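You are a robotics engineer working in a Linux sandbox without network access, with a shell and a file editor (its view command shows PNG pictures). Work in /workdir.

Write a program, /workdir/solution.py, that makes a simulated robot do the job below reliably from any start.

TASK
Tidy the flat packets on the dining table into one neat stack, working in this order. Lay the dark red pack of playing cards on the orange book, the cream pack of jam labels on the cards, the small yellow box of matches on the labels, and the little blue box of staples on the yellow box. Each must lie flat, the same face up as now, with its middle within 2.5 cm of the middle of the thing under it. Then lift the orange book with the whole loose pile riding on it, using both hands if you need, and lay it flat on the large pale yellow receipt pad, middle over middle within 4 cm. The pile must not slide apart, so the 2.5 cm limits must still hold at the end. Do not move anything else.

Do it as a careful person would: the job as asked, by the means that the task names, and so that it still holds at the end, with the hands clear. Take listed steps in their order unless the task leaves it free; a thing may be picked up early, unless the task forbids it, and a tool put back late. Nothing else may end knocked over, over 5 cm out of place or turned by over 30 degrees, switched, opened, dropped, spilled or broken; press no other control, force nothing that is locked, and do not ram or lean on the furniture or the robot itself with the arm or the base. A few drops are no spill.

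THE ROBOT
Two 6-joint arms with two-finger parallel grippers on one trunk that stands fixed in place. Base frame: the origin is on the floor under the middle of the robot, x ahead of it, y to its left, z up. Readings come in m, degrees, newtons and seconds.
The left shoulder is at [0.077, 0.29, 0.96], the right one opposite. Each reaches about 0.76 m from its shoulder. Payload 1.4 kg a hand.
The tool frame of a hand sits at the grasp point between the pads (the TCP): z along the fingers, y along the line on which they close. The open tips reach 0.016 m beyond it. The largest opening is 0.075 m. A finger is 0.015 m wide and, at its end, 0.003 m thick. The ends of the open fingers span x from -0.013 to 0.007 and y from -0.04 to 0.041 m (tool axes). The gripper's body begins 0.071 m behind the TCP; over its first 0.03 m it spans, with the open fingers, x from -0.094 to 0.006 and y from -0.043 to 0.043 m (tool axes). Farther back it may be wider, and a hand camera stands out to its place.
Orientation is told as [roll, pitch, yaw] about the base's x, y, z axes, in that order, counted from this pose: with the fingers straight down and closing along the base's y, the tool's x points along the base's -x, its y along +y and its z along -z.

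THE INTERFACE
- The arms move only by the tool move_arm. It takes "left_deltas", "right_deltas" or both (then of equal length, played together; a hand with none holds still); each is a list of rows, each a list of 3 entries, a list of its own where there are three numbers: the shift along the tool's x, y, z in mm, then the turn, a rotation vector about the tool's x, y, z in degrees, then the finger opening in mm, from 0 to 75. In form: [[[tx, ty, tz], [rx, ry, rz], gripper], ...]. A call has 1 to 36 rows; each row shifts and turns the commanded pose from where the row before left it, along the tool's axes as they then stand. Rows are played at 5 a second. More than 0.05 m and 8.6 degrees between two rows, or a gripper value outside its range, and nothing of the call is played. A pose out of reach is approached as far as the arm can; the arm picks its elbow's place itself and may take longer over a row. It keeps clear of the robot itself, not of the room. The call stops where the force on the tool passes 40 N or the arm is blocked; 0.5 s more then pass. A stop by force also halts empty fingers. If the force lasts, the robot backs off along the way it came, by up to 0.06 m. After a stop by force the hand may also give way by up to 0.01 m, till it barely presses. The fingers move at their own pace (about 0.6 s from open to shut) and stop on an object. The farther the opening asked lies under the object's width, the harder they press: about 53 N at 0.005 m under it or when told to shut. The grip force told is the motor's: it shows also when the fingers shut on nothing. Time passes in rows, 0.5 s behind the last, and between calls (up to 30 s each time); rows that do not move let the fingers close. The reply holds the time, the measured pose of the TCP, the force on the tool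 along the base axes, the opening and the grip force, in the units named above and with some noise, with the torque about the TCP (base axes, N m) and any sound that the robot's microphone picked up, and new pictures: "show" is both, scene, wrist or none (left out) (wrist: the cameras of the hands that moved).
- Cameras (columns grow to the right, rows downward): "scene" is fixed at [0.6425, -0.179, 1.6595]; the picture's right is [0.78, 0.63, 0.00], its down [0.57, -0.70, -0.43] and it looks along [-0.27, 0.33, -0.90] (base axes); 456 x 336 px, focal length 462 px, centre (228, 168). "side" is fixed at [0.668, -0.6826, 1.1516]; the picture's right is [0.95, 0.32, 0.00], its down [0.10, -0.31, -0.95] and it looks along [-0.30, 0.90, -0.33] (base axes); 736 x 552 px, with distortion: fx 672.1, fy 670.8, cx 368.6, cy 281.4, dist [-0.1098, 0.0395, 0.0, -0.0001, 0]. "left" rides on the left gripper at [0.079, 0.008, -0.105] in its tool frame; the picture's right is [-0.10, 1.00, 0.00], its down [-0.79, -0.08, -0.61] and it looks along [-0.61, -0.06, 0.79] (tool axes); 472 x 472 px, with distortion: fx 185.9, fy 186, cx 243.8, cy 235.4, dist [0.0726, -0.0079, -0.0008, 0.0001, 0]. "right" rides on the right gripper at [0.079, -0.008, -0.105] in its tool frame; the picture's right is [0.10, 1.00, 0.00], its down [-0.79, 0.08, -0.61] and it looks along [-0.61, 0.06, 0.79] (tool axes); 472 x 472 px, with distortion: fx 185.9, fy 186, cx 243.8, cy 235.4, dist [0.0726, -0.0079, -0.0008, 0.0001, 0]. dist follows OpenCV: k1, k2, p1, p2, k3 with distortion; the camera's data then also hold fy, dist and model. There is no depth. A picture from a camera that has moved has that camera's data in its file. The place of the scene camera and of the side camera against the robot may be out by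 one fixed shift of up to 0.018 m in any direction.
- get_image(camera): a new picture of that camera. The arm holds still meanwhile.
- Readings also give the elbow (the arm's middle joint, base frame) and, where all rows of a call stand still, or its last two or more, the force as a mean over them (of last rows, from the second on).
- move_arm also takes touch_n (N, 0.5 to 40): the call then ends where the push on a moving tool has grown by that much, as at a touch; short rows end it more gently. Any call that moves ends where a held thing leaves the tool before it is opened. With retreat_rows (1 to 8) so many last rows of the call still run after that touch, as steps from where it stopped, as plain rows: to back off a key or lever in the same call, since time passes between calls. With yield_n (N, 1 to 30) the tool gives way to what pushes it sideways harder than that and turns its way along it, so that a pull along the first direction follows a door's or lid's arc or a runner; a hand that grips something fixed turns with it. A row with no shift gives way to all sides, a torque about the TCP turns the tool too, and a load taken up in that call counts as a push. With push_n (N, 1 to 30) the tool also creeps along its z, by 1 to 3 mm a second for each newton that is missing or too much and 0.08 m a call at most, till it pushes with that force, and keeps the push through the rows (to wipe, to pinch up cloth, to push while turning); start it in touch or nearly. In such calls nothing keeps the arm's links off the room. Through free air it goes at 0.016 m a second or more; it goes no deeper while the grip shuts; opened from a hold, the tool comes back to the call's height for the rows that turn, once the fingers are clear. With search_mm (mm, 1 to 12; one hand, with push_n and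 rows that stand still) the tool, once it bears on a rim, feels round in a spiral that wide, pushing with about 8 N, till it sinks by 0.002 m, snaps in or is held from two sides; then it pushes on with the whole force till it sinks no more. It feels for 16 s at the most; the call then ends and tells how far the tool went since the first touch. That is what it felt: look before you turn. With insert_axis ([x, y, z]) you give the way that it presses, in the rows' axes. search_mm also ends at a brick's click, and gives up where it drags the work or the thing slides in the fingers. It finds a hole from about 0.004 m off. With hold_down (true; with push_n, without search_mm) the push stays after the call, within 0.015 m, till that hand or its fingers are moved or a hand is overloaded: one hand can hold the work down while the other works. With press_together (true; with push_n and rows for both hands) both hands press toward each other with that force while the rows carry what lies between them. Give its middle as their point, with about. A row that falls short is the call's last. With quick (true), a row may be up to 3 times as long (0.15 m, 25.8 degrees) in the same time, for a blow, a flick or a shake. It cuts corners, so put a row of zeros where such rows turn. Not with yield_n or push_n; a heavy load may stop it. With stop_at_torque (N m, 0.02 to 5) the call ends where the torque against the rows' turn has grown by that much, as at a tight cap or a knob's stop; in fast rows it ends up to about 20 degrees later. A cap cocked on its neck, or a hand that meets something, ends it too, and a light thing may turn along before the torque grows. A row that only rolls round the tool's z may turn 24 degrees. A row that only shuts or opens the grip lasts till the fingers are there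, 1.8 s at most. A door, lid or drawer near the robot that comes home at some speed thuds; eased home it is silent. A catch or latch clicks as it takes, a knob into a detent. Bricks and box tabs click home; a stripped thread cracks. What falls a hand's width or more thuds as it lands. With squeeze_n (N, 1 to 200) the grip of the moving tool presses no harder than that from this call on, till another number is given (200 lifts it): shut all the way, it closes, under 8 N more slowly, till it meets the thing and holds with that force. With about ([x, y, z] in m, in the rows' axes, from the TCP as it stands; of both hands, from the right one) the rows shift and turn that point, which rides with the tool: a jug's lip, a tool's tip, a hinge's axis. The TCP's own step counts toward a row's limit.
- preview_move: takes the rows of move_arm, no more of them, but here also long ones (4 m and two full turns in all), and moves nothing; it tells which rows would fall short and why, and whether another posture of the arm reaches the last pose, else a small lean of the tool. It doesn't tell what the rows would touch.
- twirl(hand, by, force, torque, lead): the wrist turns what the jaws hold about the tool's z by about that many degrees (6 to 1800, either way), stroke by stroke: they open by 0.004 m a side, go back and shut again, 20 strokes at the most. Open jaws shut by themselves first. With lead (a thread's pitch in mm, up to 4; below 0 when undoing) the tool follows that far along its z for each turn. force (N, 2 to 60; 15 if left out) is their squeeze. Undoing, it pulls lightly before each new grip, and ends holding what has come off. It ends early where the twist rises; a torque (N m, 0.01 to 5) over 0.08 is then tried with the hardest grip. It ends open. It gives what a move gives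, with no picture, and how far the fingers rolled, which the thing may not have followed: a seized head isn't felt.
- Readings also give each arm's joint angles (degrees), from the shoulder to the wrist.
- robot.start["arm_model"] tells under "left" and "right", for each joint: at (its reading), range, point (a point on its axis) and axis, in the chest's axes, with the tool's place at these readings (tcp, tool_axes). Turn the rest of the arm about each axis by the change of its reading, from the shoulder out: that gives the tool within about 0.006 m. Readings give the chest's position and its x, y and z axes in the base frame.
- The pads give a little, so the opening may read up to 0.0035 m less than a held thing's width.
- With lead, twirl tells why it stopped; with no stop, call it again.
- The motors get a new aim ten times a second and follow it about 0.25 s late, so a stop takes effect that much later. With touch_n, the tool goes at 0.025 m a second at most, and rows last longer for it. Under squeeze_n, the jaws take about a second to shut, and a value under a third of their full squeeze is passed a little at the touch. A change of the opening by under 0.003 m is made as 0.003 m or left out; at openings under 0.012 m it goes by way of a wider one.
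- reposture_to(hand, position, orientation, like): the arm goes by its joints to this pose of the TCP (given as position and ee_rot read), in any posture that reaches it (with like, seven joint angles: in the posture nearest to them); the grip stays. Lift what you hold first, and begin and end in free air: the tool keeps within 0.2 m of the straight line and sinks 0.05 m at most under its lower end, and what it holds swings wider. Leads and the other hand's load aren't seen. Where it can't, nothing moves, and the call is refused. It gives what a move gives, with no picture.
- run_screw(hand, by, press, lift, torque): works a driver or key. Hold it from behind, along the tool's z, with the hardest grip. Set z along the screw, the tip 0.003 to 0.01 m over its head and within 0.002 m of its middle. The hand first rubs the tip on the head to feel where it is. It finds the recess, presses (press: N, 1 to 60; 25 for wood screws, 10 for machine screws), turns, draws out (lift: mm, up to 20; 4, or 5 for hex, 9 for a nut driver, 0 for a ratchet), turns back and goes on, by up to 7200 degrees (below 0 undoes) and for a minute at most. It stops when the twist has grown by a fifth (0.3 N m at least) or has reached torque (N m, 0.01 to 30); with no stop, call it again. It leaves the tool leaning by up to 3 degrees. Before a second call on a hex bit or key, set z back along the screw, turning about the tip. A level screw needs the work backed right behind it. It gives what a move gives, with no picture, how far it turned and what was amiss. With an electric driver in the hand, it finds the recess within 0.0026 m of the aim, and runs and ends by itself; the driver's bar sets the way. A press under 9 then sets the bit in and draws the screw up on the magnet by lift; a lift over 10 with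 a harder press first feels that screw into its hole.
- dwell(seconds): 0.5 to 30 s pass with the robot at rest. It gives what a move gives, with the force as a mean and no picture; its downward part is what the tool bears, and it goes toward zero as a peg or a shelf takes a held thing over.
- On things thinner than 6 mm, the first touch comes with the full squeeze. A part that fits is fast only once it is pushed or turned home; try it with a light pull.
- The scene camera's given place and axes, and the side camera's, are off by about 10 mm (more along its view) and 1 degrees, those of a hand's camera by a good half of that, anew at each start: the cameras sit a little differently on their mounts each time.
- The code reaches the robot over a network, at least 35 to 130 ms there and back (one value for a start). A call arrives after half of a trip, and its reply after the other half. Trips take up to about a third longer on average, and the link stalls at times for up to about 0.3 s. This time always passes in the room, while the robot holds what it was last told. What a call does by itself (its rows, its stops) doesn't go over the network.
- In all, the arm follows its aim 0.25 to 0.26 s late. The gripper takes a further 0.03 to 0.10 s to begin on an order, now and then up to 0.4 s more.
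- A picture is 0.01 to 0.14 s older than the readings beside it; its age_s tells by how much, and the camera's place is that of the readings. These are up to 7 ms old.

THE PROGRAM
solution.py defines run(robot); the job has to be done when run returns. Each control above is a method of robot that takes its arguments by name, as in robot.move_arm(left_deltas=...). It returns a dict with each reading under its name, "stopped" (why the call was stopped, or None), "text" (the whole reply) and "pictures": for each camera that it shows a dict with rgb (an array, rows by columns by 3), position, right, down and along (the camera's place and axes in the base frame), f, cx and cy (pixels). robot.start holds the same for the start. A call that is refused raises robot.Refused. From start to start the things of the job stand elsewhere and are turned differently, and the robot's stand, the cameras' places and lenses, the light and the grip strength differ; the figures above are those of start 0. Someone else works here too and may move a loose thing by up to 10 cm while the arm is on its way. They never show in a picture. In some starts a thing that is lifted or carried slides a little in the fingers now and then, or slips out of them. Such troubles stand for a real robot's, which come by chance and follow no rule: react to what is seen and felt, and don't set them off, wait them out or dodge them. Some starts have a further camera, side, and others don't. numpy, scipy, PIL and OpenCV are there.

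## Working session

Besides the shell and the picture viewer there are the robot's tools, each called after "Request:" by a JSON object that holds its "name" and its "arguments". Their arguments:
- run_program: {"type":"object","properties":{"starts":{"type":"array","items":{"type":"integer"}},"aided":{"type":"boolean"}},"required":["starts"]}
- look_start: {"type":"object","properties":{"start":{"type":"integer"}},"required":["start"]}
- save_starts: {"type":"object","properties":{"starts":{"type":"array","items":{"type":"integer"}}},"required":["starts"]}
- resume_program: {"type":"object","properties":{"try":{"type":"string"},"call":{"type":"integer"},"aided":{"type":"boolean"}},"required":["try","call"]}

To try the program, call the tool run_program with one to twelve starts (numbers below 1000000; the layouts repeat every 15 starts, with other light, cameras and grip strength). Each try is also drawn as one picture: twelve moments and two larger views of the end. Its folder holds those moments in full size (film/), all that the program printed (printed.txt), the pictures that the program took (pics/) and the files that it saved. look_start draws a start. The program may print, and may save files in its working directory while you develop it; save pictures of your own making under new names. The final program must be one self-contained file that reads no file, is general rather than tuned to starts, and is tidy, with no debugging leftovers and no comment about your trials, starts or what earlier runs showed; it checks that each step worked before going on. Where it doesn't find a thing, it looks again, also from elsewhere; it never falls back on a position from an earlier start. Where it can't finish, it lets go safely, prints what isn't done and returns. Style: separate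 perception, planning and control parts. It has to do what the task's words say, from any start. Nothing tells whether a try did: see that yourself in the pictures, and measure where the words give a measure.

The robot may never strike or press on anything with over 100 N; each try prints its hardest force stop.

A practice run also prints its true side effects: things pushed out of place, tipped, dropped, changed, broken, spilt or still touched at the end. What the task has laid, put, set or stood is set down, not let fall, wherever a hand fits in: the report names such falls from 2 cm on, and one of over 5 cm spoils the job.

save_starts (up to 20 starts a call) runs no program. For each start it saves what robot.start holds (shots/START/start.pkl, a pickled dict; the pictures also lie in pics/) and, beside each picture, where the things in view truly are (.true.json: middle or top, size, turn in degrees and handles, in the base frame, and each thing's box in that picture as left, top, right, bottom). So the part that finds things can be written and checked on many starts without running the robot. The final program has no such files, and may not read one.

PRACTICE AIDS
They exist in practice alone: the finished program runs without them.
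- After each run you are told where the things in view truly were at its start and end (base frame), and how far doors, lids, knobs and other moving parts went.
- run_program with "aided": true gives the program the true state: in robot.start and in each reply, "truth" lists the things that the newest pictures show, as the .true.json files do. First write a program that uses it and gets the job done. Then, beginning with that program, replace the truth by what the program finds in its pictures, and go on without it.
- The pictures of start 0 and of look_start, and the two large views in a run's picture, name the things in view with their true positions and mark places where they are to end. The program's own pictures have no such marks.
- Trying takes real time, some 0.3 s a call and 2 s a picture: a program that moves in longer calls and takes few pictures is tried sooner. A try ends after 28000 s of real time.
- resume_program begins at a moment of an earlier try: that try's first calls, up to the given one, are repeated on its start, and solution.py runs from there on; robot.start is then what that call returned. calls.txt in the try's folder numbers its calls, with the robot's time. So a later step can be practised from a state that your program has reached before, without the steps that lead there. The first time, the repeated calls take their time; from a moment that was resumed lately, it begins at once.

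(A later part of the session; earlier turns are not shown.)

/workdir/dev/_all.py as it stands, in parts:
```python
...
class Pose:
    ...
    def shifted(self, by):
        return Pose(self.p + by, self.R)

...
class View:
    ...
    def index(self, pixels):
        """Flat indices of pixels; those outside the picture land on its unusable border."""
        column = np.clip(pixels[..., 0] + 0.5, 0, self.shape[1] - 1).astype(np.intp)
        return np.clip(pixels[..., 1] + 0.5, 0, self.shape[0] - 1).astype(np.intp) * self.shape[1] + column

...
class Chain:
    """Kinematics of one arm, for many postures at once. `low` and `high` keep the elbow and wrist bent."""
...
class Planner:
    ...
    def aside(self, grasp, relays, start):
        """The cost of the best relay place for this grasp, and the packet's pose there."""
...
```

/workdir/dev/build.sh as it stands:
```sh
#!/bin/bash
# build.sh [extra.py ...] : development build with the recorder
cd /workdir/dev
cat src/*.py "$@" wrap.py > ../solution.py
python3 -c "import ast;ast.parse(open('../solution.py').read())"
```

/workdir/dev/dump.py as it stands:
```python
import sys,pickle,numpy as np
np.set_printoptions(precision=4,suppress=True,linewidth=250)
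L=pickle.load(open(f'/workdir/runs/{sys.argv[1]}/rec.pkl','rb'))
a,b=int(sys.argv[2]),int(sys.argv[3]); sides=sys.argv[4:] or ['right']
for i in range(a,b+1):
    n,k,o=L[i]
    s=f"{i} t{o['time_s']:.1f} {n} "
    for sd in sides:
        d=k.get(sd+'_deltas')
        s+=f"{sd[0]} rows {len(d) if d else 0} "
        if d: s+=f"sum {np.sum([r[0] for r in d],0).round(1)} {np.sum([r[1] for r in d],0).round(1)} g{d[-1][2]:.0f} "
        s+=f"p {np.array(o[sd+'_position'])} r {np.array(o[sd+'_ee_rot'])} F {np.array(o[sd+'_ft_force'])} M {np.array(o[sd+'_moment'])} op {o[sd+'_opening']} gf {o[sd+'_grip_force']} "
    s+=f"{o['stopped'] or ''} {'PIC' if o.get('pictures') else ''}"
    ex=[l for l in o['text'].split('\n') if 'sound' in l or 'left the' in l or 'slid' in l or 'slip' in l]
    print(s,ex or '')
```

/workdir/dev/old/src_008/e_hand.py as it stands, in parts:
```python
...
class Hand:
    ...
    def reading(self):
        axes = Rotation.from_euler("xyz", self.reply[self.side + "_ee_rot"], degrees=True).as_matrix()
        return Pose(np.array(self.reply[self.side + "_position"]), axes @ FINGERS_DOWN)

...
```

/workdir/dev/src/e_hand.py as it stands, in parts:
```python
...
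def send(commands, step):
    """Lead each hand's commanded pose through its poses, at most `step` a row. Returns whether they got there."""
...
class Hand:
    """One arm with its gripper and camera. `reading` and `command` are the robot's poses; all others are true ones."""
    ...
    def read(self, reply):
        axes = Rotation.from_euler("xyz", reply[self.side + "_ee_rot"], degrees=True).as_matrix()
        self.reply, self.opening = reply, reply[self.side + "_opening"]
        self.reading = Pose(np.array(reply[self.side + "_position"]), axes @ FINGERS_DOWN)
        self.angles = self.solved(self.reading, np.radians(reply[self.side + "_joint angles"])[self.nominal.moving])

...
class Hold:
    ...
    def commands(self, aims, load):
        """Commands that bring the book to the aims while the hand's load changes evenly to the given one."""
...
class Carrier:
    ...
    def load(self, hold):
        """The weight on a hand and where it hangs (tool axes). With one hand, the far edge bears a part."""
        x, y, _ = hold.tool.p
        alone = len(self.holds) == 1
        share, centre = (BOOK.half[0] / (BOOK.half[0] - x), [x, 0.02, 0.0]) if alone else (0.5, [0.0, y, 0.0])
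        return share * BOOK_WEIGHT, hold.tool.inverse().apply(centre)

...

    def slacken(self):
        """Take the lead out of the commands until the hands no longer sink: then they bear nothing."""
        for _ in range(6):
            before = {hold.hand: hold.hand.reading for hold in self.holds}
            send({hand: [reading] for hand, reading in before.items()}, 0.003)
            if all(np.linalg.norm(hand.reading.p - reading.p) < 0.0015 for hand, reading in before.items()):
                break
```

```bash
cd /workdir/dev; python3 - <<'EOF'
s=open('src/e_hand.py').read()
a=s.index('    def slacken(self):')
s=s[:a]+'''    def slacken(self):
        """Take the lead out of the commands. They follow the hands down until these bear nothing, but never aside."""
        rests = {hold.hand: hold.hand.reading for hold in self.holds}
        for _ in range(6):
            send({hand: [rest] for hand, rest in rests.items()}, 0.003)
            sunk = {hand: max(0.0, rest.p[2] - hand.reading.p[2]) for hand, rest in rests.items()}
            if max(sunk.values()) < 0.0015:
                break
            rests = {hand: rest.shifted(-sunk[hand] * UP) for hand, rest in rests.items()}
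'''
open('src/e_hand.py','w').write(s)
EOF
cat > /tmp/extra_slack.py <<'EOF'


def run(robot):
    hands = {side: Hand.__new__(Hand) for side in SIDES}
    for side, hand in hands.items():
        hand.robot, hand.side, hand.nominal = robot, side, Chain(robot.start, side)
EOF
python3 - <<'EOF'
import pickle
rec=pickle.load(open('/workdir/runs/022_start203/rec.pkl','rb'))
print(rec[0][2].keys())
EOF
ls /workdir/runs/025_start203; cat /workdir/runs/025_start203/calls.txt | tail -3
```

```text
dict_keys(['stopped', 'text', 'time_s', 'left_position', 'left_ee_rot', 'left_ft_force', 'left_moment', 'left_opening', 'left_grip_force', 'left_joint angles', 'left_elbow', 'right_position', 'right_ee_rot', 'right_ft_force', 'right_moment', 'right_opening', 'right_grip_force', 'right_joint angles', 'right_elbow', 'chest position', 'chest axes', 'truth', 'pictures', 'arm_model'])
calls.txt
film
film.png
pics
printed.txt
solution.py
345 560.0 s move_arm
346 560.1 s get_image
347 560.2 s get_image
```

```bash
cd /workdir; cat > solution.py <<'EOF'
import numpy as np
from scipy.spatial.transform import Rotation
def axes(r): return Rotation.from_euler("xyz", r, degrees=True).as_matrix() @ np.diag([-1., 1, -1])
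def run(robot):
    cmd = {"left": (np.array([0.5588,0.1514,0.8411]), axes([-86.3,2.9,38.7])), "right": (np.array([0.5473,0.0265,0.8628]), axes([90.3,-4.7,-18.4]))}
    out = robot.start
    def show(out):
        print([(out[s + "_position"], out[s + "_ee_rot"], out[s + "_ft_force"], out[s + "_moment"]) for s in cmd])
    for _ in range(5):
        show(out)
        sunk = {s: max(0, cmd[s][0][2] - out[s + "_position"][2]) for s in cmd}
        if max(sunk.values()) < 0.0015:
            break
        out = robot.move_arm(**{s + "_deltas": [[(cmd[s][1].T @ [0, 0, -1000 * sunk[s]]).tolist(), [0, 0, 0], 0]] for s in cmd})
        for s in cmd: cmd[s][0][2] -= sunk[s]
    show(robot.move_arm(right_deltas=[[[0,0,0],[0,0,0],48]] * 3))
    out = robot.get_image(camera="scene")
    for t in out.get("truth") or []:
        if any(w in t["name"] for w in ("pad", "cookery")):
            print(t["name"], t["centre"], t["yaw"], t["tilt"])
EOF
```

```text
(no output)
```

Request:
{"name": "resume_program", "arguments": {"try": "021_start203", "call": 346, "aided": true}}

```text
start 203: the program ran to its end; ended at 565 s after 3 calls; force stops 0; side effects: cookery book confitures is still touched; cookery book conserves is still touched; picture: runs/028_start203/film.png
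truly, at the start (base frame, m): pack of playing cards middle [0.425, 0.257, 0.758], turned 180.0 degrees; confitures cookery book middle [0.57, -0.14, 0.808], turned 90.0 degrees; pack of jam labels middle [0.389, -0.272, 0.754], turned 3.0 degrees; box of matches middle [0.393, 0.012, 0.76], turned 175.0 degrees; box of staples middle [0.384, -0.186, 0.757], turned 82.0 degrees; pad of rent receipts middle [0.64, 0.08, 0.829], turned 180.0 degrees; pains cookery book middle [0.57, -0.11, 0.77], turned 90.0 degrees; black lead middle [0.578, -0.428, 0.752]; conserves cookery book middle [0.64, 0.08, 0.803], turned 92.0 degrees; red display book cover middle [0.63, 0.106, 0.782], turned to -0.0 degrees (shut 0.0, open 170.0); red display book middle [0.63, 0.098, 0.765], turned -90.0 degrees
truly, at the end (base frame, m): pack of playing cards middle [0.622, 0.087, 0.881], turned -91.0 degrees; confitures cookery book middle [0.622, 0.089, 0.855], turned -92.0 degrees; pack of jam labels middle [0.623, 0.089, 0.893], turned -1.0 degrees; box of matches middle [0.623, 0.091, 0.906], turned -178.0 degrees; box of staples middle [0.623, 0.093, 0.924], turned 2.0 degrees; pad of rent receipts middle [0.644, 0.083, 0.829], turned -178.0 degrees; conserves cookery book middle [0.642, 0.081, 0.803], turned 59.0 degrees; red display book cover middle [0.63, 0.106, 0.782], turned to -0.0 degrees (shut 0.0, open 170.0); red display book middle [0.63, 0.098, 0.765], turned -90.0 degrees; pains cookery book middle [0.57, -0.11, 0.77], turned 123.0 degrees; wind-up torch middle [0.68, 0.338, 0.77], turned -90.0 degrees; torch crank middle [0.712, 0.36, 0.819], turned to 0.0 degrees (shut 0.0, open 360.0); teaspoon middle [0.64, 0.508, 0.754], turned -100.0 degrees
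truly, parts that move: red display book cover turns from 0 (shut) to 170 (open) degrees: -0 at the start, -0 to -0 on the way, -0 at the end; torch crank turns from 0 (shut) to 360 (open) degrees: 0 at the start, 0 to 0 on the way, 0 at the end
[([0.5611, 0.1537, 0.8379], [-85.8, 5.2, 39.8], [-1.1, 0.9, 2.5], [-0.37, 0.05, -0.02]), ([0.5505, 0.0287, 0.8633], [89.3, -2.7, -17.5], [-2.4, -4.0, -2.9], [0.41, 0.46, 0.12])]
[([0.561, 0.1544, 0.8377], [-86.0, 5.1, 39.9], [-1.7, -0.8, 3.9], [-0.32, 0.16, 0.09]), ([0.5505, 0.0287, 0.863], [89.3, -2.9, -17.4], [-5.2, -4.6, 0.1], [0.31, 0.47, 0.03])]
[([0.5616, 0.1549, 0.8383], [-86.0, 5.6, 40.1], [-2.2, 0.1, 3.5], [-0.45, 0.14, 0.06]), ([0.5505, 0.0293, 0.8689], [90.3, -4.2, -16.8], [-5.0, -4.1, 1.4], [-0.32, 0.52, -0.03])]
confitures cookery book [0.622, 0.089, 0.855] -92.0 90
pad of rent receipts [0.644, 0.083, 0.829] -178.0 0
conserves cookery book [0.642, 0.081, 0.803] 59.0 90
pains cookery book [0.57, -0.11, 0.77] 123.0 90
```

```bash
cd /workdir/dev; ./build.sh
```

```text
(no output)
```

Request:
{"name": "run_program", "arguments": {"starts": [212,213,214,218,223,224,233,238,239,217,220,225], "aided": true}}

```text
start 212: the program ran to its end; ended at 589 s after 385 calls; force stops 0; side effects: none; picture: runs/029_start212/film.png
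truly, at the start (base frame, m): pack of playing cards middle [0.379, 0.371, 0.758], turned -180.0 degrees; confitures cookery book middle [0.57, -0.04, 0.808], turned 90.0 degrees; pack of jam labels middle [0.423, -0.199, 0.754], turned 51.0 degrees; box of matches middle [0.416, 0.105, 0.76], turned 172.0 degrees; box of staples middle [0.4, 0.006, 0.757], turned -36.0 degrees; pad of rent receipts middle [0.64, 0.18, 0.829], turned 180.0 degrees; conserves cookery book middle [0.64, 0.18, 0.803], turned 92.0 degrees; red display book cover middle [0.63, 0.206, 0.782], turned to -0.0 degrees (shut 0.0, open 170.0); red display book middle [0.63, 0.198, 0.765], turned -90.0 degrees; pains cookery book middle [0.57, -0.01, 0.77], turned 90.0 degrees; wind-up torch middle [0.68, 0.438, 0.77], turned -90.0 degrees
truly, at the end (base frame, m): pack of playing cards middle [0.612, 0.166, 0.879], turned 85.0 degrees; confitures cookery book middle [0.613, 0.168, 0.853], turned 10.0 degrees; pack of jam labels middle [0.613, 0.167, 0.891], turned -5.0 degrees; box of matches middle [0.605, 0.166, 0.905], turned 175.0 degrees; box of staples middle [0.6, 0.164, 0.923], turned -3.0 degrees; pad of rent receipts middle [0.64, 0.18, 0.829], turned 180.0 degrees; laptop lid middle [0.618, -0.449, 0.776], turned to -0.0 degrees (shut 0.0, open 130.0); black lead middle [0.578, -0.328, 0.752]; black laptop middle [0.618, -0.455, 0.76], turned -3.0 degrees; torch button middle [0.649, 0.41, 0.77], slid to -0.0 (shut 0.0, open 0.002); teaspoon middle [0.64, 0.609, 0.754], turned -100.0 degrees
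truly, parts that move: red display book cover turns from 0 (shut) to 170 (open) degrees: -0 at the start, -0 to -0 on the way, -0 at the end; laptop lid turns from 0 (shut) to 130 (open) degrees: -0 at the start, -0 to -0 on the way, -0 at the end; torch crank turns from 0 (shut) to 360 (open) degrees: 0 at the start, 0 to 0 on the way, 0 at the end; torch button slides from 0 (shut) to 2 (open) mm: -0 at the start, -0 to -0 on the way, -0 at the end
Setback: the left hand met something 10 mm early.
Done: the book lies on the pad with its pile.

start 213: the program ran to its end; ended at 563 s after 351 calls; force stops 0; side effects: none; picture: runs/029_start213/film.png
truly, at the start (base frame, m): pack of playing cards middle [0.377, 0.278, 0.758], turned 180.0 degrees; confitures cookery book middle [0.57, -0.09, 0.808], turned 90.0 degrees; pack of jam labels middle [0.489, -0.244, 0.754], turned -153.0 degrees; box of matches middle [0.406, 0.09, 0.76], turned -87.0 degrees; box of staples middle [0.413, -0.019, 0.757], turned -58.0 degrees; pad of rent receipts middle [0.64, 0.13, 0.829], turned 180.0 degrees; pains cookery book middle [0.57, -0.06, 0.77], turned 90.0 degrees; conserves cookery book middle [0.64, 0.13, 0.803], turned 92.0 degrees; red display book cover middle [0.63, 0.156, 0.782], turned to -0.0 degrees (shut 0.0, open 170.0); red display book middle [0.63, 0.148, 0.765], turned -90.0 degrees; black lead middle [0.578, -0.378, 0.752]
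truly, at the end (base frame, m): pack of playing cards middle [0.619, 0.118, 0.879], turned 82.0 degrees; confitures cookery book middle [0.622, 0.119, 0.853], turned 13.0 degrees; pack of jam labels middle [0.619, 0.118, 0.891], turned 172.0 degrees; box of matches middle [0.617, 0.118, 0.905], turned 172.0 degrees; box of staples middle [0.618, 0.115, 0.923], turned -9.0 degrees; pad of rent receipts middle [0.64, 0.13, 0.829], turned 180.0 degrees; black lead middle [0.578, -0.378, 0.752]; laptop lid middle [0.618, -0.499, 0.776], turned to -0.0 degrees (shut 0.0, open 130.0); black laptop middle [0.618, -0.505, 0.76], turned -3.0 degrees; teaspoon middle [0.64, 0.558, 0.754], turned -100.0 degrees; torch button middle [0.649, 0.36, 0.77], slid to -0.0 (shut 0.0, open 0.002)
truly, parts that move: red display book cover turns from 0 (shut) to 170 (open) degrees: -0 at the start, -0 to -0 on the way, -0 at the end; laptop lid turns from 0 (shut) to 130 (open) degrees: -0 at the start, -0 to -0 on the way, -0 at the end; torch button slides from 0 (shut) to 2 (open) mm: -0 at the start, -0 to -0 on the way, -0 at the end; torch crank turns from 0 (shut) to 360 (open) degrees: 0 at the start, 0 to 0 on the way, 0 at the end
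Done: the book lies on the pad with its pile.

start 214: the program ran to its end; ended at 421 s after 295 calls; force stops 0; side effects: none; picture: runs/029_start214/film.png
truly, at the start (base frame, m): pack of playing cards middle [0.359, 0.209, 0.758], turned 180.0 degrees; confitures cookery book middle [0.57, -0.09, 0.808], turned 90.0 degrees; pack of jam labels middle [0.429, -0.189, 0.754], turned 173.0 degrees; box of matches middle [0.398, 0.099, 0.76], turned -87.0 degrees; box of staples middle [0.383, 0.019, 0.757], turned 169.0 degrees; pad of rent receipts middle [0.64, 0.13, 0.829], turned 180.0 degrees; pains cookery book middle [0.57, -0.06, 0.77], turned 90.0 degrees; conserves cookery book middle [0.64, 0.13, 0.803], turned 92.0 degrees; red display book cover middle [0.63, 0.156, 0.782], turned to -0.0 degrees (shut 0.0, open 170.0); red display book middle [0.63, 0.148, 0.765], turned -90.0 degrees; black lead middle [0.578, -0.378, 0.752]
truly, at the end (base frame, m): pack of playing cards middle [0.62, 0.118, 0.879], turned 82.0 degrees; confitures cookery book middle [0.619, 0.125, 0.853], turned 7.0 degrees; pack of jam labels middle [0.619, 0.12, 0.891], turned 172.0 degrees; box of matches middle [0.617, 0.119, 0.905], turned 172.0 degrees; box of staples middle [0.619, 0.119, 0.923], turned 172.0 degrees; pad of rent receipts middle [0.64, 0.13, 0.829], turned 180.0 degrees; black lead middle [0.578, -0.378, 0.752]; laptop lid middle [0.618, -0.499, 0.776], turned to -0.0 degrees (shut 0.0, open 130.0); black laptop middle [0.618, -0.505, 0.76], turned -3.0 degrees; teaspoon middle [0.64, 0.558, 0.754], turned -100.0 degrees; torch button middle [0.649, 0.36, 0.77], slid to -0.0 (shut 0.0, open 0.002)
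truly, parts that move: red display book cover turns from 0 (shut) to 170 (open) degrees: -0 at the start, -0 to -0 on the way, -0 at the end; laptop lid turns from 0 (shut) to 130 (open) degrees: -0 at the start, -0 to -0 on the way, -0 at the end; torch button slides from 0 (shut) to 2 (open) mm: -0 at the start, -0 to -0 on the way, -0 at the end; torch crank turns from 0 (shut) to 360 (open) degrees: 0 at the start, 0 to 0 on the way, 0 at the end
Done: the book lies on the pad with its pile.

start 218: the program ran to its end; ended at 524 s after 344 calls; force stops 0; side effects: none; picture: runs/029_start218/film.png
truly, at the start (base frame, m): pack of playing cards middle [0.425, 0.257, 0.758], turned 180.0 degrees; confitures cookery book middle [0.57, -0.14, 0.808], turned 90.0 degrees; pack of jam labels middle [0.389, -0.272, 0.754], turned 3.0 degrees; box of matches middle [0.393, 0.012, 0.76], turned 175.0 degrees; box of staples middle [0.384, -0.186, 0.757], turned 82.0 degrees; pad of rent receipts middle [0.64, 0.08, 0.829], turned 180.0 degrees; pains cookery book middle [0.57, -0.11, 0.77], turned 90.0 degrees; black lead middle [0.578, -0.428, 0.752]; teaspoon middle [0.64, 0.508, 0.754], turned -100.0 degrees; torch button middle [0.649, 0.31, 0.77], slid to -0.0 (shut 0.0, open 0.002)
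truly, at the end (base frame, m): pack of playing cards middle [0.611, 0.07, 0.879], turned -100.0 degrees; confitures cookery book middle [0.615, 0.071, 0.853], turned 8.0 degrees; pack of jam labels middle [0.613, 0.073, 0.891], turned -10.0 degrees; box of matches middle [0.615, 0.073, 0.905], turned 169.0 degrees; box of staples middle [0.615, 0.074, 0.923], turned -10.0 degrees; pad of rent receipts middle [0.64, 0.08, 0.829], turned 180.0 degrees; black lead middle [0.578, -0.428, 0.752]; laptop lid middle [0.618, -0.549, 0.776], turned to -0.0 degrees (shut 0.0, open 130.0); black laptop middle [0.618, -0.555, 0.76], turned -3.0 degrees; teaspoon middle [0.64, 0.508, 0.754], turned -100.0 degrees
truly, parts that move: torch button slides from 0 (shut) to 2 (open) mm: -0 at the start, -0 to -0 on the way, -0 at the end; laptop lid turns from 0 (shut) to 130 (open) degrees: -0 at the start, -0 to -0 on the way, -0 at the end; red display book cover turns from 0 (shut) to 170 (open) degrees: -0 at the start, -0 to -0 on the way, -0 at the end; torch crank turns from 0 (shut) to 360 (open) degrees: 0 at the start, 0 to 0 on the way, 0 at the end
Done: the book lies on the pad with its pile.

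start 223: the program ran to its end; ended at 663 s after 411 calls; force stops 0; side effects: none; picture: runs/029_start223/film.png
truly, at the start (base frame, m): pack of playing cards middle [0.427, 0.222, 0.758], turned 180.0 degrees; confitures cookery book middle [0.57, -0.14, 0.808], turned 90.0 degrees; pack of jam labels middle [0.425, -0.243, 0.754], turned -9.0 degrees; box of matches middle [0.394, 0.016, 0.76], turned 152.0 degrees; box of staples middle [0.345, -0.206, 0.757], turned 96.0 degrees; pad of rent receipts middle [0.64, 0.08, 0.829], turned 180.0 degrees; pains cookery book middle [0.57, -0.11, 0.77], turned 90.0 degrees; black lead middle [0.578, -0.428, 0.752]; conserves cookery book middle [0.64, 0.08, 0.803], turned 92.0 degrees; red display book cover middle [0.63, 0.106, 0.782], turned to -0.0 degrees (shut 0.0, open 170.0); red display book middle [0.63, 0.098, 0.765], turned -90.0 degrees
truly, at the end (base frame, m): pack of playing cards middle [0.62, 0.074, 0.879], turned 82.0 degrees; confitures cookery book middle [0.62, 0.074, 0.853], turned 7.0 degrees; pack of jam labels middle [0.62, 0.075, 0.891], turned -8.0 degrees; box of matches middle [0.62, 0.075, 0.905], turned 173.0 degrees; box of staples middle [0.618, 0.074, 0.923], turned 158.0 degrees; pad of rent receipts middle [0.64, 0.08, 0.829], turned 180.0 degrees; black lead middle [0.578, -0.428, 0.752]; laptop lid middle [0.618, -0.549, 0.776], turned to -0.0 degrees (shut 0.0, open 130.0); black laptop middle [0.618, -0.555, 0.76], turned -3.0 degrees; teaspoon middle [0.64, 0.508, 0.754], turned -100.0 degrees
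truly, parts that move: red display book cover turns from 0 (shut) to 170 (open) degrees: -0 at the start, -0 to -0 on the way, -0 at the end; laptop lid turns from 0 (shut) to 130 (open) degrees: -0 at the start, -0 to -0 on the way, -0 at the end; torch button slides from 0 (shut) to 2 (open) mm: -0 at the start, -0 to -0 on the way, -0 at the end; torch crank turns from 0 (shut) to 360 (open) degrees: 0 at the start, 0 to 0 on the way, 0 at the end
Setback: a move was stopped in row 6 (right hand): the held thing left the tool; the commanded pose is now the measured one.
Setback: the box of staples is not where it was.
Done: the book lies on the pad with its pile.

start 224: the program ran to its end; ended at 590 s after 365 calls; force stops 0; side effects: none; picture: runs/029_start224/film.png
truly, at the start (base frame, m): pack of playing cards middle [0.415, 0.237, 0.758], turned 180.0 degrees; confitures cookery book middle [0.57, -0.14, 0.808], turned 90.0 degrees; pack of jam labels middle [0.363, -0.293, 0.754], turned 95.0 degrees; box of matches middle [0.407, 0.028, 0.76], turned 169.0 degrees; box of staples middle [0.367, -0.146, 0.757], turned 99.0 degrees; pad of rent receipts middle [0.64, 0.08, 0.829], turned 180.0 degrees; pains cookery book middle [0.57, -0.11, 0.77], turned 90.0 degrees; teaspoon middle [0.64, 0.508, 0.754], turned -100.0 degrees; torch button middle [0.649, 0.31, 0.77], slid to -0.0 (shut 0.0, open 0.002)
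truly, at the end (base frame, m): pack of playing cards middle [0.627, 0.076, 0.879], turned -97.0 degrees; confitures cookery book middle [0.627, 0.076, 0.853], turned 7.0 degrees; pack of jam labels middle [0.628, 0.076, 0.891], turned 174.0 degrees; box of matches middle [0.628, 0.076, 0.905], turned 174.0 degrees; box of staples middle [0.63, 0.078, 0.923], turned -6.0 degrees; pad of rent receipts middle [0.64, 0.08, 0.829], turned 180.0 degrees; black lead middle [0.578, -0.428, 0.752]; laptop lid middle [0.618, -0.549, 0.776], turned to -0.0 degrees (shut 0.0, open 130.0); black laptop middle [0.618, -0.555, 0.76], turned -3.0 degrees; teaspoon middle [0.64, 0.508, 0.754], turned -100.0 degrees
truly, parts that move: torch button slides from 0 (shut) to 2 (open) mm: -0 at the start, -0 to -0 on the way, -0 at the end; laptop lid turns from 0 (shut) to 130 (open) degrees: -0 at the start, -0 to -0 on the way, -0 at the end; red display book cover turns from 0 (shut) to 170 (open) degrees: -0 at the start, -0 to -0 on the way, -0 at the end; torch crank turns from 0 (shut) to 360 (open) degrees: 0 at the start, 0 to 0 on the way, 0 at the end
Done: the book lies on the pad with its pile.

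start 233: the program ran to its end; ended at 499 s after 333 calls; force stops 0; side effects: none; picture: runs/029_start233/film.png
truly, at the start (base frame, m): pack of playing cards middle [0.425, 0.257, 0.758], turned 180.0 degrees; confitures cookery book middle [0.57, -0.14, 0.808], turned 90.0 degrees; pack of jam labels middle [0.389, -0.272, 0.754], turned 3.0 degrees; box of matches middle [0.393, 0.012, 0.76], turned 175.0 degrees; box of staples middle [0.384, -0.186, 0.757], turned 82.0 degrees; pad of rent receipts middle [0.64, 0.08, 0.829], turned 180.0 degrees; pains cookery book middle [0.57, -0.11, 0.77], turned 90.0 degrees; teaspoon middle [0.64, 0.508, 0.754], turned -100.0 degrees; conserves cookery book middle [0.64, 0.08, 0.803], turned 92.0 degrees; torch button middle [0.649, 0.31, 0.77], slid to -0.0 (shut 0.0, open 0.002); black lead middle [0.578, -0.428, 0.752]
truly, at the end (base frame, m): pack of playing cards middle [0.619, 0.072, 0.879], turned -99.0 degrees; confitures cookery book middle [0.621, 0.072, 0.853], turned 8.0 degrees; pack of jam labels middle [0.619, 0.074, 0.891], turned -9.0 degrees; box of matches middle [0.62, 0.077, 0.905], turned 171.0 degrees; box of staples middle [0.62, 0.076, 0.923], turned -8.0 degrees; pad of rent receipts middle [0.64, 0.08, 0.829], turned 180.0 degrees; black lead middle [0.578, -0.428, 0.752]; laptop lid middle [0.618, -0.549, 0.776], turned to -0.0 degrees (shut 0.0, open 130.0); black laptop middle [0.618, -0.555, 0.76], turned -3.0 degrees; teaspoon middle [0.64, 0.508, 0.754], turned -100.0 degrees
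truly, parts that move: torch button slides from 0 (shut) to 2 (open) mm: -0 at the start, -0 to -0 on the way, -0 at the end; laptop lid turns from 0 (shut) to 130 (open) degrees: -0 at the start, -0 to -0 on the way, -0 at the end; red display book cover turns from 0 (shut) to 170 (open) degrees: -0 at the start, -0 to -0 on the way, -0 at the end; torch crank turns from 0 (shut) to 360 (open) degrees: 0 at the start, 0 to 0 on the way, 0 at the end
Done: the book lies on the pad with its pile.

start 238: the program ran to its end; ended at 493 s after 332 calls; force stops 0; side effects: none; picture: runs/029_start238/film.png
truly, at the start (base frame, m): pack of playing cards middle [0.427, 0.222, 0.758], turned 180.0 degrees; confitures cookery book middle [0.57, -0.14, 0.808], turned 90.0 degrees; pack of jam labels middle [0.425, -0.243, 0.754], turned -9.0 degrees; box of matches middle [0.394, 0.016, 0.76], turned 152.0 degrees; box of staples middle [0.345, -0.206, 0.757], turned 96.0 degrees; pad of rent receipts middle [0.64, 0.08, 0.829], turned 180.0 degrees; pains cookery book middle [0.57, -0.11, 0.77], turned 90.0 degrees; conserves cookery book middle [0.64, 0.08, 0.803], turned 92.0 degrees; red display book cover middle [0.63, 0.106, 0.782], turned to -0.0 degrees (shut 0.0, open 170.0); red display book middle [0.63, 0.098, 0.765], turned -90.0 degrees; black lead middle [0.578, -0.428, 0.752]; torch button middle [0.649, 0.31, 0.77], slid to -0.0 (shut 0.0, open 0.002)
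truly, at the end (base frame, m): pack of playing cards middle [0.621, 0.077, 0.879], turned 81.0 degrees; confitures cookery book middle [0.622, 0.075, 0.853], turned 6.0 degrees; pack of jam labels middle [0.621, 0.078, 0.891], turned -9.0 degrees; box of matches middle [0.619, 0.077, 0.905], turned 171.0 degrees; box of staples middle [0.619, 0.078, 0.923], turned -9.0 degrees; pad of rent receipts middle [0.64, 0.08, 0.829], turned 180.0 degrees; black lead middle [0.578, -0.428, 0.752]; laptop lid middle [0.618, -0.549, 0.776], turned to -0.0 degrees (shut 0.0, open 130.0); black laptop middle [0.618, -0.555, 0.76], turned -3.0 degrees; teaspoon middle [0.64, 0.508, 0.754], turned -100.0 degrees
truly, parts that move: red display book cover turns from 0 (shut) to 170 (open) degrees: -0 at the start, -0 to -0 on the way, -0 at the end; torch button slides from 0 (shut) to 2 (open) mm: -0 at the start, -0 to -0 on the way, -0 at the end; laptop lid turns from 0 (shut) to 130 (open) degrees: -0 at the start, -0 to -0 on the way, -0 at the end; torch crank turns from 0 (shut) to 360 (open) degrees: 0 at the start, 0 to 0 on the way, 0 at the end
Done: the book lies on the pad with its pile.

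start 239: the program ran to its end; ended at 601 s after 359 calls; force stops 0; side effects: none; picture: runs/029_start239/film.png
truly, at the start (base frame, m): pack of playing cards middle [0.415, 0.237, 0.758], turned 180.0 degrees; confitures cookery book middle [0.57, -0.14, 0.808], turned 90.0 degrees; pack of jam labels middle [0.363, -0.293, 0.754], turned 95.0 degrees; box of matches middle [0.407, 0.028, 0.76], turned 169.0 degrees; box of staples middle [0.367, -0.146, 0.757], turned 99.0 degrees; pad of rent receipts middle [0.64, 0.08, 0.829], turned 180.0 degrees; conserves cookery book middle [0.64, 0.08, 0.803], turned 92.0 degrees; red display book cover middle [0.63, 0.106, 0.782], turned to -0.0 degrees (shut 0.0, open 170.0); red display book middle [0.63, 0.098, 0.765], turned -90.0 degrees; pains cookery book middle [0.57, -0.11, 0.77], turned 90.0 degrees; torch button middle [0.649, 0.31, 0.77], slid to -0.0 (shut 0.0, open 0.002)
truly, at the end (base frame, m): pack of playing cards middle [0.622, 0.081, 0.879], turned -95.0 degrees; confitures cookery book middle [0.622, 0.075, 0.853], turned 4.0 degrees; pack of jam labels middle [0.621, 0.082, 0.891], turned 175.0 degrees; box of matches middle [0.613, 0.082, 0.905], turned 175.0 degrees; box of staples middle [0.612, 0.08, 0.923], turned -4.0 degrees; pad of rent receipts middle [0.64, 0.08, 0.829], turned 180.0 degrees; black lead middle [0.578, -0.428, 0.752]; laptop lid middle [0.618, -0.549, 0.776], turned to -0.0 degrees (shut 0.0, open 130.0); black laptop middle [0.618, -0.555, 0.76], turned -3.0 degrees; teaspoon middle [0.64, 0.508, 0.754], turned -100.0 degrees
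truly, parts that move: red display book cover turns from 0 (shut) to 170 (open) degrees: -0 at the start, -0 to -0 on the way, -0 at the end; torch button slides from 0 (shut) to 2 (open) mm: -0 at the start, -0 to -0 on the way, -0 at the end; laptop lid turns from 0 (shut) to 130 (open) degrees: -0 at the start, -0 to -0 on the way, -0 at the end; torch crank turns from 0 (shut) to 360 (open) degrees: 0 at the start, 0 to 0 on the way, 0 at the end
Done: the book lies on the pad with its pile.

start 217: the program ran to its end; ended at 466 s after 304 calls; force stops 0; side effects: none; picture: runs/029_start217/film.png
truly, at the start (base frame, m): pack of playing cards middle [0.356, 0.352, 0.758], turned -180.0 degrees; confitures cookery book middle [0.57, -0.04, 0.808], turned 90.0 degrees; pack of jam labels middle [0.452, -0.176, 0.754], turned -180.0 degrees; box of matches middle [0.406, 0.206, 0.76], turned 35.0 degrees; box of staples middle [0.351, 0.007, 0.757], turned -69.0 degrees; pad of rent receipts middle [0.64, 0.18, 0.829], turned 180.0 degrees; conserves cookery book middle [0.64, 0.18, 0.803], turned 92.0 degrees; red display book cover middle [0.63, 0.206, 0.782], turned to -0.0 degrees (shut 0.0, open 170.0); red display book middle [0.63, 0.198, 0.765], turned -90.0 degrees; pains cookery book middle [0.57, -0.01, 0.77], turned 90.0 degrees; torch button middle [0.649, 0.41, 0.77], slid to -0.0 (shut 0.0, open 0.002)
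truly, at the end (base frame, m): pack of playing cards middle [0.62, 0.176, 0.879], turned 68.0 degrees; confitures cookery book middle [0.62, 0.177, 0.853], turned 4.0 degrees; pack of jam labels middle [0.621, 0.18, 0.891], turned 158.0 degrees; box of matches middle [0.622, 0.178, 0.905], turned -22.0 degrees; box of staples middle [0.624, 0.176, 0.923], turned 158.0 degrees; pad of rent receipts middle [0.64, 0.18, 0.829], turned 180.0 degrees; laptop lid middle [0.618, -0.449, 0.776], turned to -0.0 degrees (shut 0.0, open 130.0); black lead middle [0.578, -0.328, 0.752]; black laptop middle [0.618, -0.455, 0.76], turned -3.0 degrees; torch button middle [0.649, 0.41, 0.77], slid to -0.0 (shut 0.0, open 0.002); teaspoon middle [0.64, 0.609, 0.754], turned -100.0 degrees
truly, parts that move: red display book cover turns from 0 (shut) to 170 (open) degrees: -0 at the start, -0 to -0 on the way, -0 at the end; torch button slides from 0 (shut) to 2 (open) mm: -0 at the start, -0 to -0 on the way, -0 at the end; laptop lid turns from 0 (shut) to 130 (open) degrees: -0 at the start, -0 to -0 on the way, -0 at the end; torch crank turns from 0 (shut) to 360 (open) degrees: 0 at the start, 0 to 0 on the way, 0 at the end
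Done: the book lies on the pad with its pile.

start 220: the program ran to its end; ended at 564 s after 367 calls; force stops 0; side effects: none; picture: runs/029_start220/film.png
truly, at the start (base frame, m): pack of playing cards middle [0.422, 0.309, 0.758], turned 180.0 degrees; confitures cookery book middle [0.57, -0.09, 0.808], turned 90.0 degrees; pack of jam labels middle [0.476, -0.243, 0.754], turned 8.0 degrees; box of matches middle [0.353, 0.148, 0.76], turned -93.0 degrees; box of staples middle [0.417, -0.073, 0.757], turned 67.0 degrees; pad of rent receipts middle [0.64, 0.13, 0.829], turned 180.0 degrees; pains cookery book middle [0.57, -0.06, 0.77], turned 90.0 degrees; black lead middle [0.578, -0.378, 0.752]
truly, at the end (base frame, m): pack of playing cards middle [0.612, 0.124, 0.879], turned -97.0 degrees; confitures cookery book middle [0.624, 0.119, 0.853], turned 12.0 degrees; pack of jam labels middle [0.613, 0.124, 0.891], turned -7.0 degrees; box of matches middle [0.614, 0.121, 0.905], turned 172.0 degrees; box of staples middle [0.618, 0.119, 0.923], turned -7.0 degrees; pad of rent receipts middle [0.64, 0.13, 0.829], turned 180.0 degrees; black lead middle [0.578, -0.378, 0.752]; laptop lid middle [0.618, -0.499, 0.776], turned to -0.0 degrees (shut 0.0, open 130.0); black laptop middle [0.618, -0.505, 0.76], turned -3.0 degrees; teaspoon middle [0.64, 0.558, 0.754], turned -100.0 degrees; torch button middle [0.649, 0.36, 0.77], slid to -0.0 (shut 0.0, open 0.002)
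truly, parts that move: laptop lid turns from 0 (shut) to 130 (open) degrees: -0 at the start, -0 to -0 on the way, -0 at the end; torch button slides from 0 (shut) to 2 (open) mm: -0 at the start, -0 to -0 on the way, -0 at the end; red display book cover turns from 0 (shut) to 170 (open) degrees: -0 at the start, -0 to -0 on the way, -0 at the end; torch crank turns from 0 (shut) to 360 (open) degrees: 0 at the start, 0 to 0 on the way, 0 at the end
Setback: a move was stopped in row 7 (right hand): the held thing left the tool; the commanded pose is now the measured one.
Done: the book lies on the pad with its pile.

start 225: the program ran to its end; ended at 466 s after 302 calls; force stops 0; side effects: none; picture: runs/029_start225/film.png
truly, at the start (base frame, m): pack of playing cards middle [0.426, 0.174, 0.758], turned 180.0 degrees; confitures cookery book middle [0.57, -0.04, 0.808], turned 90.0 degrees; pack of jam labels middle [0.386, -0.152, 0.754], turned -128.0 degrees; box of matches middle [0.387, 0.074, 0.76], turned -95.0 degrees; box of staples middle [0.406, -0.01, 0.757], turned -61.0 degrees; pad of rent receipts middle [0.64, 0.18, 0.829], turned 180.0 degrees; pains cookery book middle [0.57, -0.01, 0.77], turned 90.0 degrees; torch button middle [0.649, 0.41, 0.77], slid to -0.0 (shut 0.0, open 0.002)
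truly, at the end (base frame, m): pack of playing cards middle [0.617, 0.165, 0.879], turned -110.0 degrees; confitures cookery book middle [0.618, 0.169, 0.853], turned 11.0 degrees; pack of jam labels middle [0.618, 0.168, 0.891], turned 160.0 degrees; box of matches middle [0.613, 0.169, 0.905], turned 160.0 degrees; box of staples middle [0.615, 0.168, 0.923], turned -20.0 degrees; pad of rent receipts middle [0.64, 0.179, 0.829], turned 180.0 degrees; laptop lid middle [0.618, -0.449, 0.776], turned to -0.0 degrees (shut 0.0, open 130.0); black lead middle [0.578, -0.328, 0.752]; black laptop middle [0.618, -0.455, 0.76], turned -3.0 degrees; torch button middle [0.649, 0.41, 0.77], slid to -0.0 (shut 0.0, open 0.002); teaspoon middle [0.64, 0.608, 0.754], turned -100.0 degrees
truly, parts that move: torch button slides from 0 (shut) to 2 (open) mm: -0 at the start, -0 to -0 on the way, -0 at the end; laptop lid turns from 0 (shut) to 130 (open) degrees: -0 at the start, -0 to -0 on the way, -0 at the end; red display book cover turns from 0 (shut) to 170 (open) degrees: -0 at the start, -0 to -0 on the way, -0 at the end; torch crank turns from 0 (shut) to 360 (open) degrees: 0 at the start, 0 to 0 on the way, 0 at the end
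Done: the book lies on the pad with its pile.
```

```bash
cd /workdir/runs; for d in 029_start223 029_start220 029_start212; do echo == $d; grep -B5 -A5 "Setback" $d/log.txt | grep -v "gauge\|merits" | cut -c1-175; done; grep -h "scene" 029_start223/log.txt 029_start220/log.txt | sed 's/ book.*laptop[^;]*;//' | cut -c1-260
```

```text
== 029_start223
[58] pick pack of playing cards right lean 25.0 width 0.06
[62]   sight r cards q 1.95 seen 1.00 [0.385 0.163 0.759] yaw 60 tilt 0.0 err [2.3 5.  0.9] truetilt 0
[67]   sight r cards q 1.89 seen 1.00 [0.384 0.161 0.759] yaw 60 tilt 0.0 err [0.7 3.  0.7] truetilt 0
[81] Setback: a move was stopped in row 6 (right hand): the held thing left the tool; the commanded pose is now the measured one.
[92]   glance l book q 2.09 seen 0.91 [ 0.572 -0.136  0.811] yaw -0 tilt 0.0 err [2.1 4.2 3.1] truetilt 90
[101]   glance r book q 2.28 seen 1.00 [ 0.57  -0.139  0.808] yaw 0 tilt 0.0 err [-0.3  0.8 -0.1] truetilt 90
[101] scene book [ 0.569 -0.138  0.808] 0 [-1  2]; pad [0.641 0.079 0.829] -90 [ 1 -1]; cream [0.638 0.08  0.803] 0 [-2  0]; binder [0.636 0.105 0.766] -0 ; lower [ 0.571 -0.1
[101] pick pack of playing cards right lean 25.0 width 0.06
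--
[224]   sight r matches q 2.12 seen 1.00 [ 0.569 -0.139  0.858] yaw 1 tilt 0.0 err [ 1.7  1.4 -2.1] truetilt 0
[224] pick box of staples right lean 30.0 width 0.035
[228]   sight r staples q 1.87 seen 1.00 [ 0.345 -0.205  0.753] yaw -84 tilt 0.0 err [ 0.   1.2 -4.3] truetilt 0
[231]   sight r staples q 0.48 seen 1.00 [ 0.351 -0.204  0.754] yaw -90 tilt 0.0 err [-90.8  16.3  -3. ] truetilt 0
[231] Setback: the box of staples is not where it was.
[251]   glance r book q 2.27 seen 0.88 [ 0.57  -0.141  0.808] yaw 0 tilt 0.0 err [-0.2 -0.6  0.2] truetilt 90
[251] scene book [ 0.569 -0.138  0.808] 0 [-1  2]; pad [0.641 0.079 0.829] -90 [ 1 -1]; cream [0.638 0.08  0.803] 0 [-2  0]; binder [0.636 0.105 0.766] -0 ; lower [ 0.571 -0.1
[251] pick box of staples right lean 40.0 width 0.06
[255]   sight r staples q 1.86 seen 0.98 [ 0.445 -0.221  0.755] yaw -83 tilt 0.0 err [ 3.1 -1.1 -1.6] truetilt 0
== 029_start220
[174] pick box of staples right lean 40.0 width 0.035
[179]   sight r staples q 2.06 seen 1.00 [ 0.419 -0.07   0.755] yaw 68 tilt 0.0 err [ 2.   2.8 -2.3] truetilt 0
[182]   sight r staples q 1.73 seen 1.00 [ 0.418 -0.07   0.758] yaw 68 tilt 0.0 err [1.2 2.9 0.5] truetilt 0
[192] Setback: a move was stopped in row 7 (right hand): the held thing left the tool; the commanded pose is now the measured one.
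[210]   glance r book q 2.15 seen 0.90 [ 0.571 -0.091  0.809] yaw 0 tilt 0.0 err [ 1.3 -1.4  0.6] truetilt 90
[210] scene book [ 0.569 -0.088  0.808] 0 [-1  2]; pad [0.643 0.131 0.829] -90 [3 1]; cream [0.638 0.13  0.803] 0 [-2  0]; binder [0.638 0.153 0.766] 0 ; lower [ 0.567 -0.059 
[210] pick box of staples right lean 30.0 width 0.035
[214]   sight r staples q 1.94 seen 1.00 [ 0.413 -0.074  0.756] yaw 69 tilt 0.0 err [ 2.4  0.5 -1.3] truetilt 0
== 029_start212
[43]   in hand [-1.165 -0.36   0.787] 0.5283 0.0597
[43]   sight l book q 1.98 seen 0.42 [ 0.564 -0.04   0.811] yaw 0 tilt 0.0 err [-6.1  0.3  3.4] truetilt 90
[48]   held l cards q 1.76 seen 0.68 [ 0.568 -0.038  0.845] yaw 179 tilt 1.3 err [11.7  1.8  1.6] truetilt 1
[48]   in hand [-0.539  0.006  0.176] 0.1677 0.0597
[54] Setback: the left hand met something 10 mm early.
[56] lay pack of playing cards on None [0.396 0.228 0.758] 90.0
[61]   held l cards q 1.41 seen 0.68 [0.393 0.23  0.847] yaw 90 tilt 1.3 err [ 3.1 -2.  -0.2] truetilt 1
[61]   in hand [-0.125 -0.091 -0.092] 0.1684 0.0597
[64]   held l cards q 1.35 seen 0.68 [0.395 0.228 0.771] yaw 90 tilt 0.6 err [ 3.3 -1.3 -1. ] truetilt 0
[64]   in hand [-0.117  0.067 -0.097] 0.4454 0.0597
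[18] scene cards [0.43  0.224 0.758] 90 [3 2]; labels [ 0.429 -0.247  0.754] -9 [ 4 -4]; matches [0.396 0.016 0.76 ] -27 [2 0]; staples [ 0.346 -0.206  0.758] -85 [1 0];
[101] scene labels [ 0.429 -0.247  0.754] -9 [ 4 -4]; matches [0.396 0.016 0.76 ] -27 [2 0]; staples [ 0.346 -0.206  0.758] -85 [1 0]; cards [0.381 0.155 0.758] 60 [2 3];
[251] scene staples [ 0.444 -0.221  0.758] -81 [ 2 -1]; cards [ 0.567 -0.138  0.834] -0 [-3  2]; labels [ 0.567 -0.138  0.846] 0 [-1  2]; matches [ 0.567 -0.139  0.86 ] 1 [0 1];
[294] scene cards [ 0.567 -0.138  0.834] -0 [-3  2]; labels [ 0.567 -0.138  0.846] 0 [-2  2]; matches [ 0.568 -0.138  0.86 ] 1 [1 1]; staples [ 0.565 -0.139  0.878] -14 [0 1];
[410] scene cards [0.618 0.077 0.879] -8 [-2  3]; labels [0.618 0.076 0.891] -8 [-2  1]; matches [0.619 0.077 0.905] -7 [-1  2]; staples [0.62  0.077 0.922] -22 [2 3];
[18] scene cards [0.424 0.311 0.758] -90 [2 2]; labels [ 0.479 -0.242  0.754] 8 [3 1]; matches [0.354 0.148 0.76 ] 87 [1 0]; staples [ 0.42  -0.073  0.758] 67 [3 0];
[210] scene cards [ 0.564 -0.089  0.834] -0 [ 6 -2]; labels [ 0.565 -0.089  0.846] -1 [ 8 -2]; matches [ 0.563 -0.09   0.86 ] -1 [6 0]; staples [ 0.416 -0.075  0.758] 69 [ 5 -1];
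[251] scene cards [ 0.564 -0.089  0.834] -0 [ 6 -2]; labels [ 0.565 -0.089  0.846] -1 [ 7 -2]; matches [ 0.559 -0.089  0.86 ] -1 [1 1]; staples [ 0.563 -0.09   0.878] -1 [1 2];
[366] scene cards [0.619 0.123 0.879] -6 [ 7 -1]; labels [0.62  0.123 0.891] -6 [ 7 -1]; matches [0.614 0.123 0.905] -7 [0 2]; staples [0.621 0.123 0.922] -8 [3 4];
```

```bash
cd /workdir/runs; grep -H "persist" 029_*/log.txt 020_*/log.txt 022_*/log.txt | cut -c1-200; head -c 300 ../solution.py; grep -c "_Rec" ../solution.py
```

```text
"""Stack four packets on the orange book, then lay the book with its pile on the receipt pad.

The file has four parts: geometry and the known things, perception, planning and control.
Lengths are in metres and angles in radians unless a name says otherwise.
"""
import contextlib
import copy
import 2
```

```bash
cd /workdir/dev; export OMP_NUM_THREADS=1; python3 dump.py 029_start212 45 55 left | cut -c1-175; python3 - <<'EOF'
import pickle,numpy as np
for run,a,b,name in (('029_start223',77,82,'playing'),('029_start220',188,193,'staples')):
    rec=pickle.load(open(f'/workdir/runs/{run}/rec.pkl','rb')); print(run)
    for i in range(a,b+1):
        n,k,o=rec[i]; t=[t for t in o.get('truth') or [] if name in t['name']]
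        print(i,len(k.get('right_deltas',[])),o['right_position'],o['right_opening'],o['right_grip_force'],t and (t[0]['centre'],t[0]['tilt']),[l for l in o['text'].split('\n') if 'sound' in l or 'thud' in l])
EOF
```

```text
45 t103.5 move_arm l rows 1 sum [ 1.2 -0.8 -2.8] [ 0. -0. -0.] g0 p [ 0.5548 -0.0389  0.8534] r [ -0.1 -42.6  -0.3] F [ 2.7 -2.  -0.3] M [ 0.08  0.04 -0.02] op 0.0597 gf 15.7 
46 t104.3 move_arm l rows 1 sum [-2.4  1.1 -2.5] [ 0.1 -0.1 -0.2] g0 p [ 0.5542 -0.0382  0.8515] r [  0.1 -42.4  -0.4] F [ 0.4 -0.6 -1.6] M [ 0.02 -0.09 -0.03] op 0.0597 gf 15
47 t105.1 move_arm l rows 1 sum [-4.1  0.4 -3.5] [ 0.2 -0.3 -0.3] g0 p [ 0.5541 -0.0383  0.8524] r [ -0.2 -42.3  -0.3] F [ 4.  -2.8 -2.4] M [ 0.03 -0.08 -0.02] op 0.0597 gf 16
48 t105.9 move_arm l rows 1 sum [0. 0. 0.] [0. 0. 0.] g0 p [ 0.5541 -0.0383  0.8523] r [ -0.2 -42.3  -0.3] F [ 3.4 -2.9 -1.4] M [ 0.03 -0.06 -0.02] op 0.0597 gf 16.3  PIC 
49 t106.8 move_arm l rows 1 sum [0.9 0.4 2.6] [ 0.1 -0.6 -0.4] g0 p [ 0.5538 -0.0375  0.8509] r [ -0.8 -42.8   0.1] F [ 0.9  0.1 -0.1] M [ 0.07  0.09 -0.02] op 0.0597 gf 16.1 
50 t107.6 move_arm l rows 1 sum [ 0.7 -0.2  2.8] [-0.  -0.1 -0.1] g0 p [ 0.5543 -0.0376  0.851 ] r [ -0.9 -42.8   0.2] F [-1.3 -0.3 -0.5] M [0.03 0.03 0.02] op 0.0597 gf 15.4 
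51 t108.4 move_arm l rows 1 sum [ 1.  -0.1  2.5] [-0.  -0.1 -0. ] g0 p [ 0.5545 -0.0377  0.851 ] r [ -0.9 -42.9   0.2] F [-3.6  1.5 -0.5] M [0.04 0.04 0.01] op 0.0597 gf 16.2 
52 t109.2 move_arm l rows 1 sum [1.2 0.  2.3] [-0. -0.  0.] g0 p [ 0.5561 -0.0387  0.8519] r [ -1.3 -43.3   0.5] F [-1.9  0.5 -0.7] M [ 0.01  0.05 -0.02] op 0.0597 gf 15.8   
53 t110.0 move_arm l rows 1 sum [1.9 0.6 1.6] [-0.  0.  0.] g0 p [ 0.5576 -0.0396  0.8526] r [ -1.8 -43.7   0.9] F [ 1.1 -2.3  0.4] M [0.07 0.09 0.01] op 0.0597 gf 16.3   
54 t111.0 move_arm l rows 2 sum [-4.8 -0.4 -9.2] [0.  0.1 0.1] g0 p [ 0.5556 -0.0395  0.8513] r [ -1.5 -43.4   0.6] F [ 5.4 -3.7 -1.4] M [ 0.02 -0.02  0.  ] op 0.0597 gf 16.0 
55 t112.6 move_arm l rows 5 sum [-21.5   0.9 -25.4] [-0.2  0.1  0.1] g0 p [ 0.5501 -0.0355  0.8797] r [ -0.6 -42.5   0. ] F [-4.9  5.6 -3.8] M [-0.08 -0.02 -0.1 ] op 0.0597 gf
029_start223
77 1 [0.378, 0.1613, 0.7769] 0.0751 0.1 ([0.383, 0.158, 0.758], 0) []
78 1 [0.3778, 0.1621, 0.7741] 0.0596 15.0 ([0.382, 0.158, 0.758], 0) []
79 1 [0.3778, 0.1621, 0.7741] 0.0596 15.1 ([0.382, 0.158, 0.758], 0) []
80 6 [0.374, 0.1555, 0.7998] 0.0596 15.2 ([0.378, 0.151, 0.783], 2) []
81 8 [0.3784, 0.1624, 0.849] 0.0329 0.0 ([0.379, 0.152, 0.758], 0) []
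82 2 [0.3757, 0.1597, 0.8524] 0.0181 0.1 ([0.379, 0.152, 0.758], 0) []
029_start220
188 1 [0.4103, -0.067, 0.7781] 0.0522 0.0 ([0.417, -0.073, 0.757], 0) []
189 1 [0.4121, -0.0645, 0.779] 0.0345 13.9 ([0.416, -0.073, 0.758], 0) []
190 1 [0.4121, -0.0645, 0.779] 0.0345 13.4 ([0.416, -0.073, 0.758], 0) []
191 6 [0.407, -0.0679, 0.8112] 0.0345 13.3 ([0.41, -0.075, 0.789], 1) []
192 7 [0.4108, -0.0672, 0.8668] 0.0165 0.0 ([0.411, -0.074, 0.757], 0) []
193 23 [0.2637, -0.4746, 0.9775] 0.0 16.5 ([0.411, -0.074, 0.757], 0) []
```

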